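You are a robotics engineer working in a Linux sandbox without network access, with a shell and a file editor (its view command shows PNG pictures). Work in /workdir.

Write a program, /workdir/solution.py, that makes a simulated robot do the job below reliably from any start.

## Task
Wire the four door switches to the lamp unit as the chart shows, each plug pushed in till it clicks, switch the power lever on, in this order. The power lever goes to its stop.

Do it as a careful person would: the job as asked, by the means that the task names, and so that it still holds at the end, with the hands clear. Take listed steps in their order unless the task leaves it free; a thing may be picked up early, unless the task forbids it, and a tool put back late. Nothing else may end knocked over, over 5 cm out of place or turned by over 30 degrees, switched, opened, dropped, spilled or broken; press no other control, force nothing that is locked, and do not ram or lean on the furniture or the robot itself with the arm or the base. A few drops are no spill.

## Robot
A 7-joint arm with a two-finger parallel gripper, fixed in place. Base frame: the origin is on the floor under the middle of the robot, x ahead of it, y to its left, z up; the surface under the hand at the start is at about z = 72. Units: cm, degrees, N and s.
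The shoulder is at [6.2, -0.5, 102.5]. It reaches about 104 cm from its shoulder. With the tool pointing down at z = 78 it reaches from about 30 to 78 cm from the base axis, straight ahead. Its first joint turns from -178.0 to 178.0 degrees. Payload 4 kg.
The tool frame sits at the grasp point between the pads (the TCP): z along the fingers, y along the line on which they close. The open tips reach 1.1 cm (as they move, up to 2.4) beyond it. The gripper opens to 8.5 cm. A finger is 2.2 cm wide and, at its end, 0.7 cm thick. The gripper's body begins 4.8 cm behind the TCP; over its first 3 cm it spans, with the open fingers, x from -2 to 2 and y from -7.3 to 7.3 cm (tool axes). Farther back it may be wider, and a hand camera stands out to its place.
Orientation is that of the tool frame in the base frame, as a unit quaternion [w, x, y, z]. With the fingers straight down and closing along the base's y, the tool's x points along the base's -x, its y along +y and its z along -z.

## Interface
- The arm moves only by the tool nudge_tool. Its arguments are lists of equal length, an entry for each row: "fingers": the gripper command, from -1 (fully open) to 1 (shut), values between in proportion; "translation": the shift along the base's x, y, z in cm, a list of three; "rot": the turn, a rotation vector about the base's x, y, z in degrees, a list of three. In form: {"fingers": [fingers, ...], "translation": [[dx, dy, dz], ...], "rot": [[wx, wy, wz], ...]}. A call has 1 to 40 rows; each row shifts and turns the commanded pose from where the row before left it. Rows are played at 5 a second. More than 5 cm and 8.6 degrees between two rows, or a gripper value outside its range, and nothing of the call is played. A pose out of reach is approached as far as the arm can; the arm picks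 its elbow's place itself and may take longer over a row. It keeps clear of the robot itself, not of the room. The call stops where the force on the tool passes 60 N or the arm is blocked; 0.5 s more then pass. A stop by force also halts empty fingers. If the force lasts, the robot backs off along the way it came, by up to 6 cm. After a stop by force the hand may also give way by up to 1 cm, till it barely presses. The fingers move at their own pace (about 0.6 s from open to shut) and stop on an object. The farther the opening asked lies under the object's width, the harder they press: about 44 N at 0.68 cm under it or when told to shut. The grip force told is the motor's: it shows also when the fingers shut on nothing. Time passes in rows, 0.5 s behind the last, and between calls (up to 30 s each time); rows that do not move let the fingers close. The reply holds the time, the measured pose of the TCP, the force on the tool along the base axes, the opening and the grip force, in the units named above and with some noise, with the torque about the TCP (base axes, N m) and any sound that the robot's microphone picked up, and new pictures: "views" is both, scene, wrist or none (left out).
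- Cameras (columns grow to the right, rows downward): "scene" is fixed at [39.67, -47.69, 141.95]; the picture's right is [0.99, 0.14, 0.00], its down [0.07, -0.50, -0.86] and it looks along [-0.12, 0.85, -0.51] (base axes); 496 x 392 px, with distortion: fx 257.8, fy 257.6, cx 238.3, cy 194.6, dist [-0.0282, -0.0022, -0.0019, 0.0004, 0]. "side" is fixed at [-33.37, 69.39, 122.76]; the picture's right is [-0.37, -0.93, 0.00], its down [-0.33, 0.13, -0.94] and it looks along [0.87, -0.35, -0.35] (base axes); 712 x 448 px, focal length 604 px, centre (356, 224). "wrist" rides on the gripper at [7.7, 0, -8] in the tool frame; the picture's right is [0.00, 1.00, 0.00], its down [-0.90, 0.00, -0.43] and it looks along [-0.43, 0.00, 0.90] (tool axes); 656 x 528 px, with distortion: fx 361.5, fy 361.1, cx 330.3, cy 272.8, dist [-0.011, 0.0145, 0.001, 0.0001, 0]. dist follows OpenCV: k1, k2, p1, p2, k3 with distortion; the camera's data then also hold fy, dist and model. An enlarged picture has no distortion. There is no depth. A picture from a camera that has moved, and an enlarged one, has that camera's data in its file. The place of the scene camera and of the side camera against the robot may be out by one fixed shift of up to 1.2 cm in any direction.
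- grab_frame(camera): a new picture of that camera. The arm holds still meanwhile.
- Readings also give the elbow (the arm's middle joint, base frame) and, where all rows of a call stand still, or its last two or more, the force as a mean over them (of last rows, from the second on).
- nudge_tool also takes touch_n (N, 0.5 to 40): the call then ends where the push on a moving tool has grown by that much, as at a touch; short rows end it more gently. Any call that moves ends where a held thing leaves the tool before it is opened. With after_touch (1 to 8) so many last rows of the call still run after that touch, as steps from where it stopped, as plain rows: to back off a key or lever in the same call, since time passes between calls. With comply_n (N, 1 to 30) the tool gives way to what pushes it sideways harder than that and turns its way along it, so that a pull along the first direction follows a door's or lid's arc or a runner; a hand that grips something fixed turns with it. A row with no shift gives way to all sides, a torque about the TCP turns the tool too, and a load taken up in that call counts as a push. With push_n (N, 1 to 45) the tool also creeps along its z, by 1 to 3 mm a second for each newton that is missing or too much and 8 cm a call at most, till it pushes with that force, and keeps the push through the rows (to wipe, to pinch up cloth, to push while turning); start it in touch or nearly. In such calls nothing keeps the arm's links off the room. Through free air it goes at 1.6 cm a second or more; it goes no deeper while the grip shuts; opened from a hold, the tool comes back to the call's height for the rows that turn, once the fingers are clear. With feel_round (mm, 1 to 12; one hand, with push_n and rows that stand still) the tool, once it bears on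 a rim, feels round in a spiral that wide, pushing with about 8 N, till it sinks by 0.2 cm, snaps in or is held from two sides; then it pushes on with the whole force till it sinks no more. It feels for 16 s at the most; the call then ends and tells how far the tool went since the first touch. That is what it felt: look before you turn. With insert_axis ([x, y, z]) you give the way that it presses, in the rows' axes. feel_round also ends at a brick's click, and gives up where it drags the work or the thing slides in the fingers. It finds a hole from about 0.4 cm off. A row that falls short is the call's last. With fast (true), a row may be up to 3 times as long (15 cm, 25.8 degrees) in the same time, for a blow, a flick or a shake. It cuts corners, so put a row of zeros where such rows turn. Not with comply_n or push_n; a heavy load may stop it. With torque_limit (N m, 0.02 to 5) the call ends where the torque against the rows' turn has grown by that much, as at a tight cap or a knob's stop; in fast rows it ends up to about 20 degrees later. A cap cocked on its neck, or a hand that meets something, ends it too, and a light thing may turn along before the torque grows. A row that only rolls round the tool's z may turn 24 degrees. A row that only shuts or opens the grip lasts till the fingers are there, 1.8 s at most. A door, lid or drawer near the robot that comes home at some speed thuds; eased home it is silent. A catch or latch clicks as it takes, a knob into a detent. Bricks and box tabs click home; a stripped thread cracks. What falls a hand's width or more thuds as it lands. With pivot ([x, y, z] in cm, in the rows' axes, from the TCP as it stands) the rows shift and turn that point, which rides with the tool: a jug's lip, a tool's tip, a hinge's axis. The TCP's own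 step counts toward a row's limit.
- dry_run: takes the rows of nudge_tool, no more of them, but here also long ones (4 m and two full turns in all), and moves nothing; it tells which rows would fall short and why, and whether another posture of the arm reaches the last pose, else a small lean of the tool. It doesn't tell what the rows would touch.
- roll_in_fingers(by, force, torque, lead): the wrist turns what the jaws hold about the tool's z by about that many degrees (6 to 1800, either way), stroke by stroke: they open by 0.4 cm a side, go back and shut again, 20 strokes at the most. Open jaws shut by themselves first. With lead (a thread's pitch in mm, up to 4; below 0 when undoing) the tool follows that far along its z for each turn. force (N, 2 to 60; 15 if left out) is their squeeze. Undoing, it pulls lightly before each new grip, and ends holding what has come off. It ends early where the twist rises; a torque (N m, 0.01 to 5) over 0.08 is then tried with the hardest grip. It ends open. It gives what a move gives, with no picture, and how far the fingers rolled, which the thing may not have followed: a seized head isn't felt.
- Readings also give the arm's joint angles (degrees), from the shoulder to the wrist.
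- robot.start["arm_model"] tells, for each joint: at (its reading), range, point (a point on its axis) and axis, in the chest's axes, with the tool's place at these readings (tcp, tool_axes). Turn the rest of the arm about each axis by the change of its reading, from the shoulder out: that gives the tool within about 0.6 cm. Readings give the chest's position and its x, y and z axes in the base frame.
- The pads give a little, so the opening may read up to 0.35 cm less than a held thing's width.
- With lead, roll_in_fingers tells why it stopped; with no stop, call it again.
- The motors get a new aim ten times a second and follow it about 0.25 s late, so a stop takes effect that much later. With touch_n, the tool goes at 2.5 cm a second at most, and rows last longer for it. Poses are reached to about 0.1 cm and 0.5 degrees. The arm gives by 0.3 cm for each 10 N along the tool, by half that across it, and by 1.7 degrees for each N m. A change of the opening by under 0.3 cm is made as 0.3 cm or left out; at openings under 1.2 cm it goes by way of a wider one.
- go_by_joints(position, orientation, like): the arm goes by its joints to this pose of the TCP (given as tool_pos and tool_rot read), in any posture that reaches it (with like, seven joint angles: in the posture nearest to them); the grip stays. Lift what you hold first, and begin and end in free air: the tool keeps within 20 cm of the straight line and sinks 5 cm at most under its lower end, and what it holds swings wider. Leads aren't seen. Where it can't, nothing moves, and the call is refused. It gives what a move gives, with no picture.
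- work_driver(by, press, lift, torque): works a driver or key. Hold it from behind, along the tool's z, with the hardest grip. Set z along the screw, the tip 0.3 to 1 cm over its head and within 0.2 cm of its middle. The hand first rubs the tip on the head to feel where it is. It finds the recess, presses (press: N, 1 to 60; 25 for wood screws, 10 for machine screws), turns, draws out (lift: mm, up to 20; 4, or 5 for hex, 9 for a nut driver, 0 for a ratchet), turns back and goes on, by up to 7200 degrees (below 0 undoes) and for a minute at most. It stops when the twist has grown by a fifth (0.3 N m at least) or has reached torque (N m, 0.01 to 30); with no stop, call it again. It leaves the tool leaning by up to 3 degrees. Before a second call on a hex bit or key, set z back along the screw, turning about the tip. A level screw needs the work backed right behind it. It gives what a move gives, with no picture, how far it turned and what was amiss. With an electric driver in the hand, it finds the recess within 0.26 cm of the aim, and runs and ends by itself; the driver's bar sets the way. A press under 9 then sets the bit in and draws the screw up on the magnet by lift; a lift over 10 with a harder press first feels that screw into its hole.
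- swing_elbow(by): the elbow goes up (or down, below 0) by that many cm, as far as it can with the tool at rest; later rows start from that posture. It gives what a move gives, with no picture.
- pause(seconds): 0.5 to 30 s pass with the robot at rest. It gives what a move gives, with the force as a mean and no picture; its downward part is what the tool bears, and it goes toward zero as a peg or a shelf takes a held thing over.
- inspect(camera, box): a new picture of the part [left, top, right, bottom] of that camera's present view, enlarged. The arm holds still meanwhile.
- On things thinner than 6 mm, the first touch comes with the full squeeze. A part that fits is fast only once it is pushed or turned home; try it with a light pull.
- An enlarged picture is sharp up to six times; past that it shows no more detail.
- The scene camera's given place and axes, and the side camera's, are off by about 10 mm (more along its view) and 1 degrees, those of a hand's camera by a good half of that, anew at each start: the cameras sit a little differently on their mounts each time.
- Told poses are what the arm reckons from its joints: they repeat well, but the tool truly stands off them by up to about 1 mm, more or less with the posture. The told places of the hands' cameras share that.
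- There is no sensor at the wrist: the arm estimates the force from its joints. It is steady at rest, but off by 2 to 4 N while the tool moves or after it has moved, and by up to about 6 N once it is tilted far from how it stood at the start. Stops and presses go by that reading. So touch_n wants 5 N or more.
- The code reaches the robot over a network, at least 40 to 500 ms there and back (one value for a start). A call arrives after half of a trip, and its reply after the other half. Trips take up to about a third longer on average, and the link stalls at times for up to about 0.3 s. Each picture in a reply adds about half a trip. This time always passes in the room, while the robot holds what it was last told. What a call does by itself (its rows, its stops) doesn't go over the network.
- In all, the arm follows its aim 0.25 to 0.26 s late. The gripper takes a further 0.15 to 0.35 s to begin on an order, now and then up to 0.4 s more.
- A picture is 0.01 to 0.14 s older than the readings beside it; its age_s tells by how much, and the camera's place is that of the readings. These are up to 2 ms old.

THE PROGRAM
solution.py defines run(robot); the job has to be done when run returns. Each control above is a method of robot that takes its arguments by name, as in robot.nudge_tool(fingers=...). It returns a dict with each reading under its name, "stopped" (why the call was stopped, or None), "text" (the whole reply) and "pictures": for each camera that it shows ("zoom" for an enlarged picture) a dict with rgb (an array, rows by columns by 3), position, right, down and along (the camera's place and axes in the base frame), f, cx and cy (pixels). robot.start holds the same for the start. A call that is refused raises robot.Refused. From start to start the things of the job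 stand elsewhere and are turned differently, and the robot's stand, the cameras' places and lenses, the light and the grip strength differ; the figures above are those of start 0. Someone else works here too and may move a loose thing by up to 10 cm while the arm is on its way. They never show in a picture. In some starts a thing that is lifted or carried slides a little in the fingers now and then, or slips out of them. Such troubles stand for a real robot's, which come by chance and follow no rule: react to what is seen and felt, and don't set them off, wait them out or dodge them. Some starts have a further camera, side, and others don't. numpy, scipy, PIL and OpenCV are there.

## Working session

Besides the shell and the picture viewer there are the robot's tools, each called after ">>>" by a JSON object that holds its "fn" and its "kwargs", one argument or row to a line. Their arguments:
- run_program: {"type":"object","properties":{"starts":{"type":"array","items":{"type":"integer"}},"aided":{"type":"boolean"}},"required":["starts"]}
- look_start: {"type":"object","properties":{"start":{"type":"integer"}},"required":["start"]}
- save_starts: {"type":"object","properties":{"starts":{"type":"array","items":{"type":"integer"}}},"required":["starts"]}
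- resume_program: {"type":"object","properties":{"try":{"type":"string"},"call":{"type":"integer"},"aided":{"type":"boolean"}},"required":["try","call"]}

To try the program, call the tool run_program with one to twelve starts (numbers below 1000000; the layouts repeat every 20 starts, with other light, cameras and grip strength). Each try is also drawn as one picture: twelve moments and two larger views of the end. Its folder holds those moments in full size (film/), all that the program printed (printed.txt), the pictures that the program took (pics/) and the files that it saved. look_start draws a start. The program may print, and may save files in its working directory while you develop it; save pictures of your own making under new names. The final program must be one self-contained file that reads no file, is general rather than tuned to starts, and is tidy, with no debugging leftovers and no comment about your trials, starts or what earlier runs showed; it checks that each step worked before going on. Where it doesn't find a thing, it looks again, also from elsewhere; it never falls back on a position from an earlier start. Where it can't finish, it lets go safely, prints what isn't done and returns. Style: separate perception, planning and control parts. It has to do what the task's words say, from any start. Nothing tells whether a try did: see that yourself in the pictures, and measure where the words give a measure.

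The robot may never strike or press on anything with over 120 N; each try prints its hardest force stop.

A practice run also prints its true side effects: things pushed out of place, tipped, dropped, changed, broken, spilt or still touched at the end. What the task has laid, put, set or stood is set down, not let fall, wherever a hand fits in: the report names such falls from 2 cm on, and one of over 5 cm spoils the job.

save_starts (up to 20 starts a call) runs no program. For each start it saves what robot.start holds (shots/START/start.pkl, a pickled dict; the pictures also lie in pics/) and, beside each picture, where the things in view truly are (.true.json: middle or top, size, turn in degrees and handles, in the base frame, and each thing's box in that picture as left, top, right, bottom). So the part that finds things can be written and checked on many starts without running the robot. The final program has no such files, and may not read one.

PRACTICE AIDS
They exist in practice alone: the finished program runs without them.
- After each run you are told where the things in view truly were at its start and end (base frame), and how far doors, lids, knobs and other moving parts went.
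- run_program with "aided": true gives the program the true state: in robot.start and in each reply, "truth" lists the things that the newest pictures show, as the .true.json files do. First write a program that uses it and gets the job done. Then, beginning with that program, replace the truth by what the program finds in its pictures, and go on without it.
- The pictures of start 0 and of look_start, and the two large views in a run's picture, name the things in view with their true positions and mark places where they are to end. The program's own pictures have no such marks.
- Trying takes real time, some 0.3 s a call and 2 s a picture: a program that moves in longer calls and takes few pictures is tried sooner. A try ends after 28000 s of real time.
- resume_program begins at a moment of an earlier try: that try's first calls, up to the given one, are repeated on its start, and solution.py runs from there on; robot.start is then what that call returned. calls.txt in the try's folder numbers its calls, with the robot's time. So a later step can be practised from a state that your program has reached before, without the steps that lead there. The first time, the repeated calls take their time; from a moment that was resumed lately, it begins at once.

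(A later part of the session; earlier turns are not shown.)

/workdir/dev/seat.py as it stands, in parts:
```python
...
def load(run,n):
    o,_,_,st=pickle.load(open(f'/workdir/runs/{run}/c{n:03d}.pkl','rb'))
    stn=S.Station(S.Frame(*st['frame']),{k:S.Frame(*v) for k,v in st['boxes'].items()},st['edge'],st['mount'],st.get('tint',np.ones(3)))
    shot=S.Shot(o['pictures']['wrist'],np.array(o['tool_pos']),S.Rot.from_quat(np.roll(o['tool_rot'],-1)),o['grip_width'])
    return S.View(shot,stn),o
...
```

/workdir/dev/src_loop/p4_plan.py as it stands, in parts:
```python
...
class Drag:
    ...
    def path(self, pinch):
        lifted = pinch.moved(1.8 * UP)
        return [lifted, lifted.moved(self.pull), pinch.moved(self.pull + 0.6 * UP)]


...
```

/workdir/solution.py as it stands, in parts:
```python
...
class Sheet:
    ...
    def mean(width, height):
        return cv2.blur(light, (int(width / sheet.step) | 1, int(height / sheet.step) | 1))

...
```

View /workdir/runs/054_start2015/film.png

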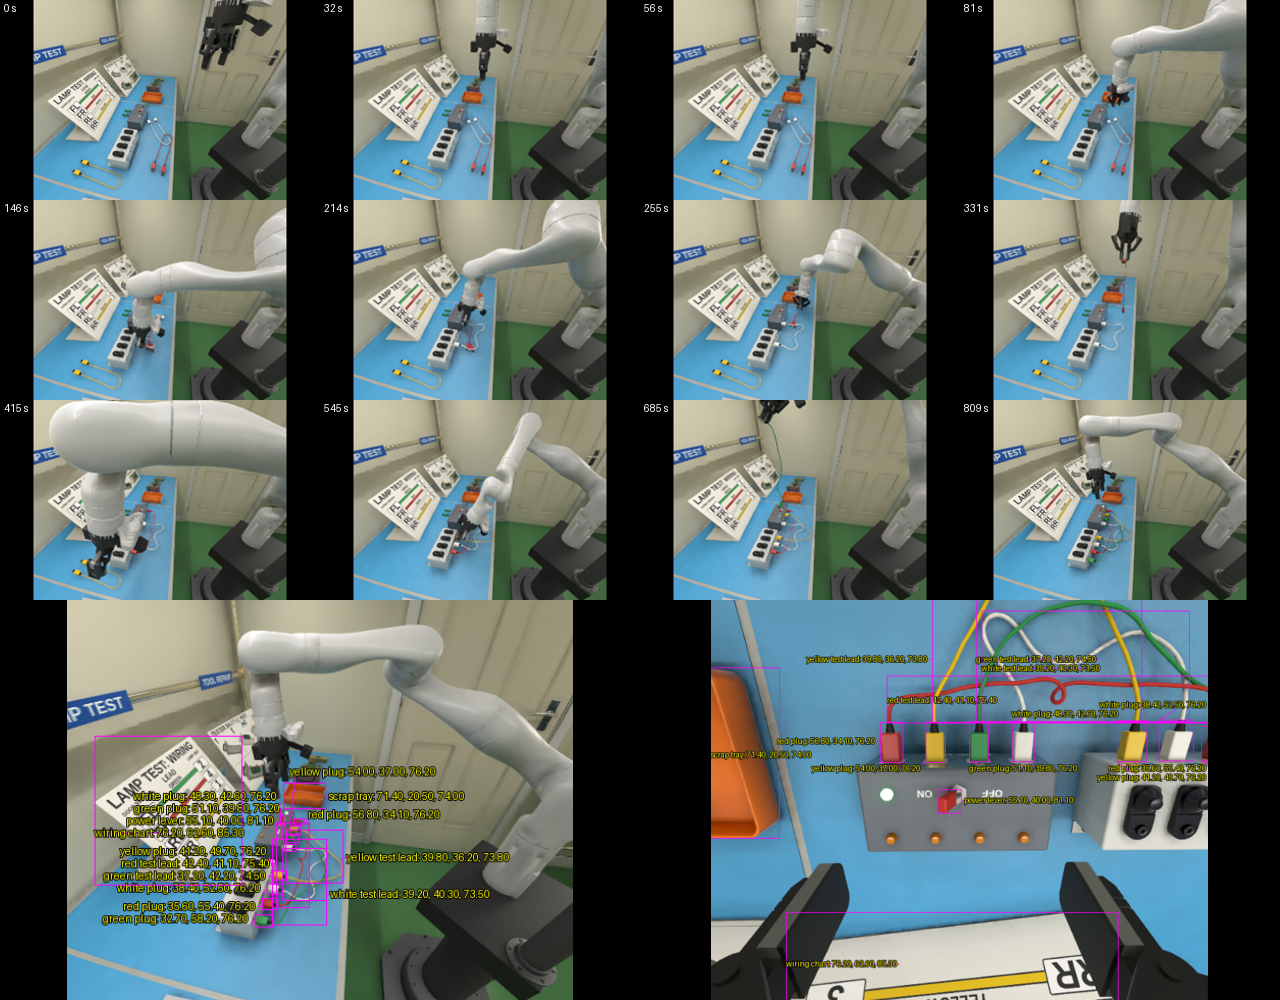

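```bash
cd /workdir; cat > /tmp/c.py <<'EOF'
import glob,json,cv2,numpy as np,os
tiles=[]; zs=[]
for d in sorted(glob.glob('runs/053*')+glob.glob('runs/054*')):
    z=sorted(glob.glob(d+'/pics/*zoom*.png')); w=sorted(glob.glob(d+'/pics/*wrist.png'))
    print(d[-4:],'close looks at a held plug',len(z),'wrist pictures',len(w))
    best=None
    for p in w[1:16]:
        j=json.load(open(p[:-3]+'json')); a=j.get('along') or j.get('camera',{}).get('along')
        im=cv2.imread(p); s=((im.min(-1)>170).mean())
        if best is None or s>best[0]: best=(s,im)
    t=cv2.resize(cv2.rotate(best[1],cv2.ROTATE_180),(300,240),interpolation=cv2.INTER_AREA); cv2.putText(t,d[-4:],(3,232),0,.6,(0,0,255),2); tiles.append(t)
cv2.imwrite('/tmp/b.png',np.vstack([np.hstack(tiles[i:i+5]) for i in range(0,20,5)]))
EOF
python3 /tmp/c.py; md5sum solution.py runs/054_start2015/solution.py runs/053_start2000/solution.py
```

```text
2000 close looks at a held plug 8 wrist pictures 51
2001 close looks at a held plug 8 wrist pictures 33
2002 close looks at a held plug 8 wrist pictures 35
2003 close looks at a held plug 8 wrist pictures 33
2004 close looks at a held plug 8 wrist pictures 45
2005 close looks at a held plug 9 wrist pictures 54
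2006 close looks at a held plug 8 wrist pictures 33
2007 close looks at a held plug 8 wrist pictures 36
2008 close looks at a held plug 9 wrist pictures 37
2009 close looks at a held plug 8 wrist pictures 33
2010 close looks at a held plug 8 wrist pictures 35
2011 close looks at a held plug 8 wrist pictures 40
2012 close looks at a held plug 8 wrist pictures 33
2013 close looks at a held plug 8 wrist pictures 44
2014 close looks at a held plug 8 wrist pictures 42
2015 close looks at a held plug 8 wrist pictures 44
2016 close looks at a held plug 9 wrist pictures 37
2017 close looks at a held plug 8 wrist pictures 37
2018 close looks at a held plug 8 wrist pictures 40
2019 close looks at a held plug 8 wrist pictures 35
02939f11a415838afc0542a77a8b7f3e  solution.py
02939f11a415838afc0542a77a8b7f3e  runs/054_start2015/solution.py
02939f11a415838afc0542a77a8b7f3e  runs/053_start2000/solution.py
```

View /tmp/b.png

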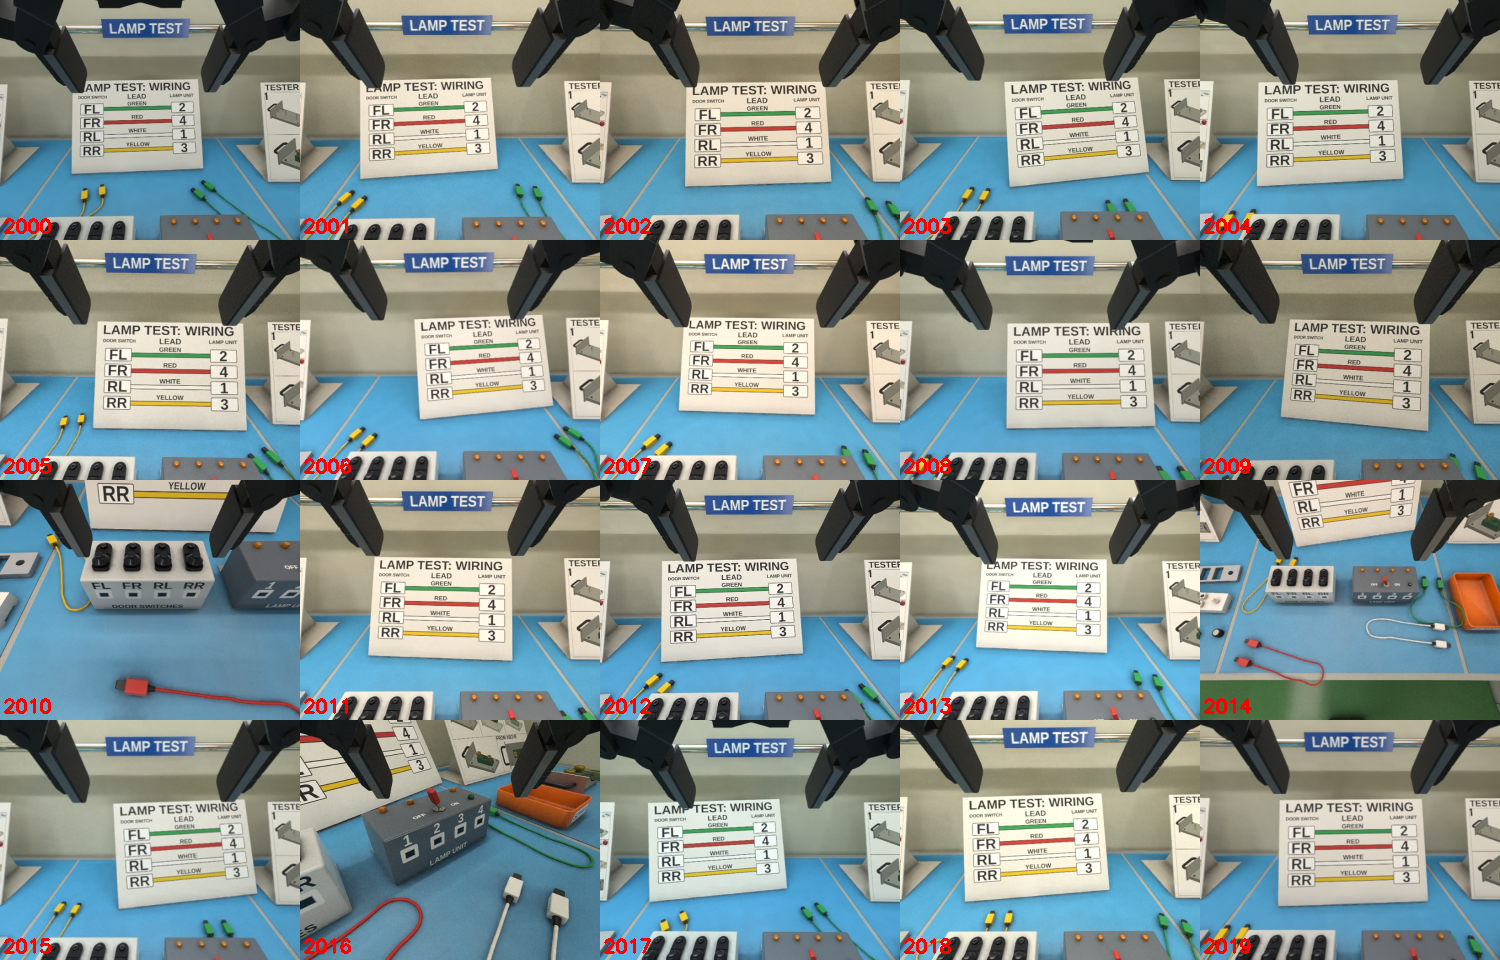

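```bash
cd /workdir; cat > /tmp/c.py <<'EOF'
import glob,json,cv2,numpy as np,os
rows=[]
for d in ('053_start2005','053_start2008','054_start2016'):
    ts=[]
    for p in sorted(glob.glob(f'runs/{d}/pics/*zoom*.png')):
        t=cv2.resize(cv2.imread(p),(165,135),interpolation=cv2.INTER_AREA); cv2.putText(t,d[-4:]+' '+os.path.basename(p)[:3],(3,130),0,.5,(0,0,0),2); ts.append(t)
    rows.append(np.hstack(ts))
ts=[]
for d in ('054_start2010','054_start2014','054_start2016'):
    w=sorted(glob.glob(f'runs/{d}/pics/*wrist.png'))[1:14]
    def up(p):
        j=json.load(open(p[:-3]+'json')); j=j.get('camera',j); return j['along'][2]
    ts.append(cv2.resize(cv2.rotate(cv2.imread(max(w,key=up)),cv2.ROTATE_180),(495,398),interpolation=cv2.INTER_AREA))
rows.append(np.hstack(ts))
cv2.imwrite('/tmp/b.png',np.vstack(rows))
EOF
python3 /tmp/c.py || cat runs/054_start2010/pics/008_wrist.json
```

```text
(no output)
```

View /tmp/b.png

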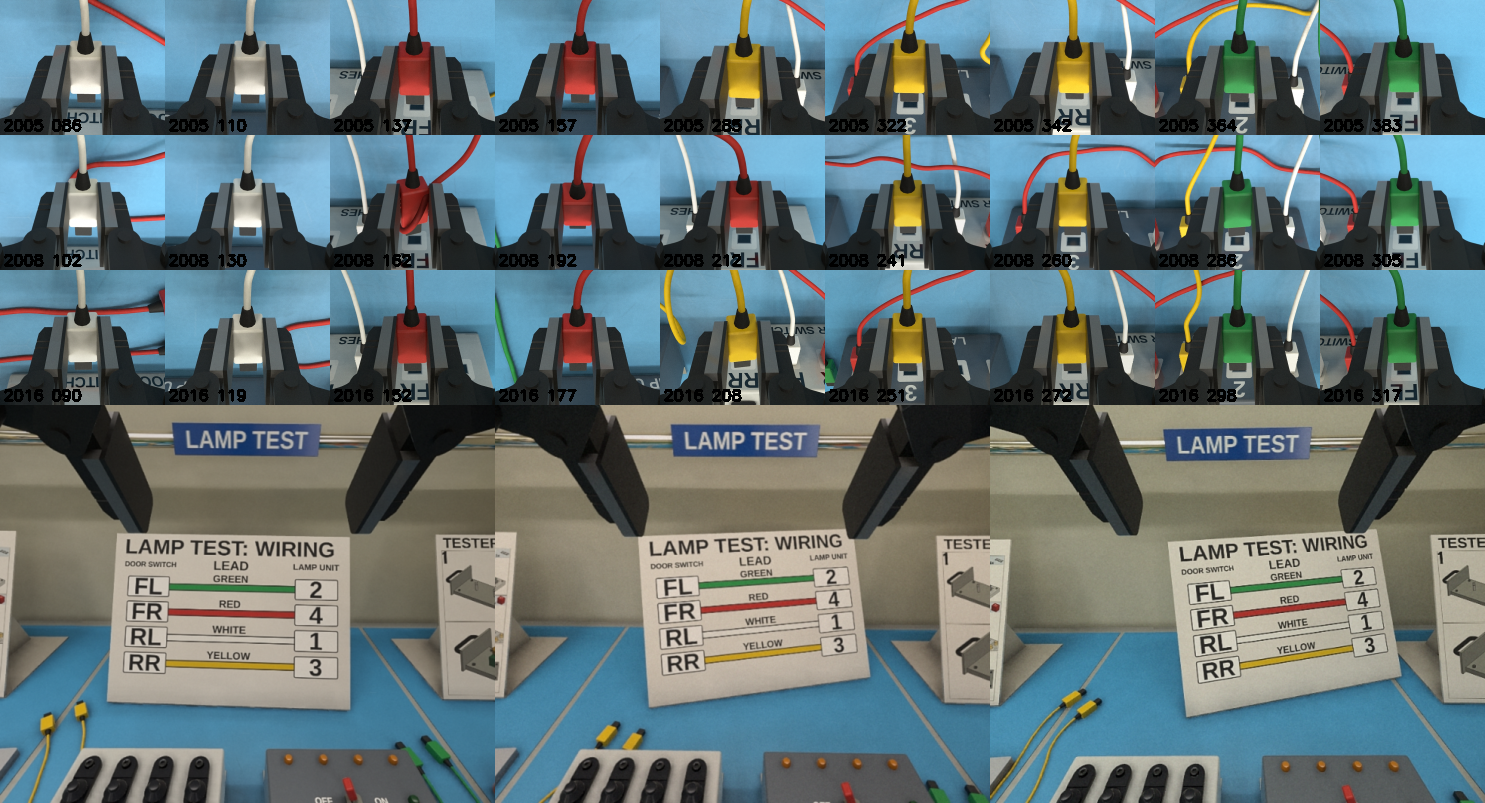

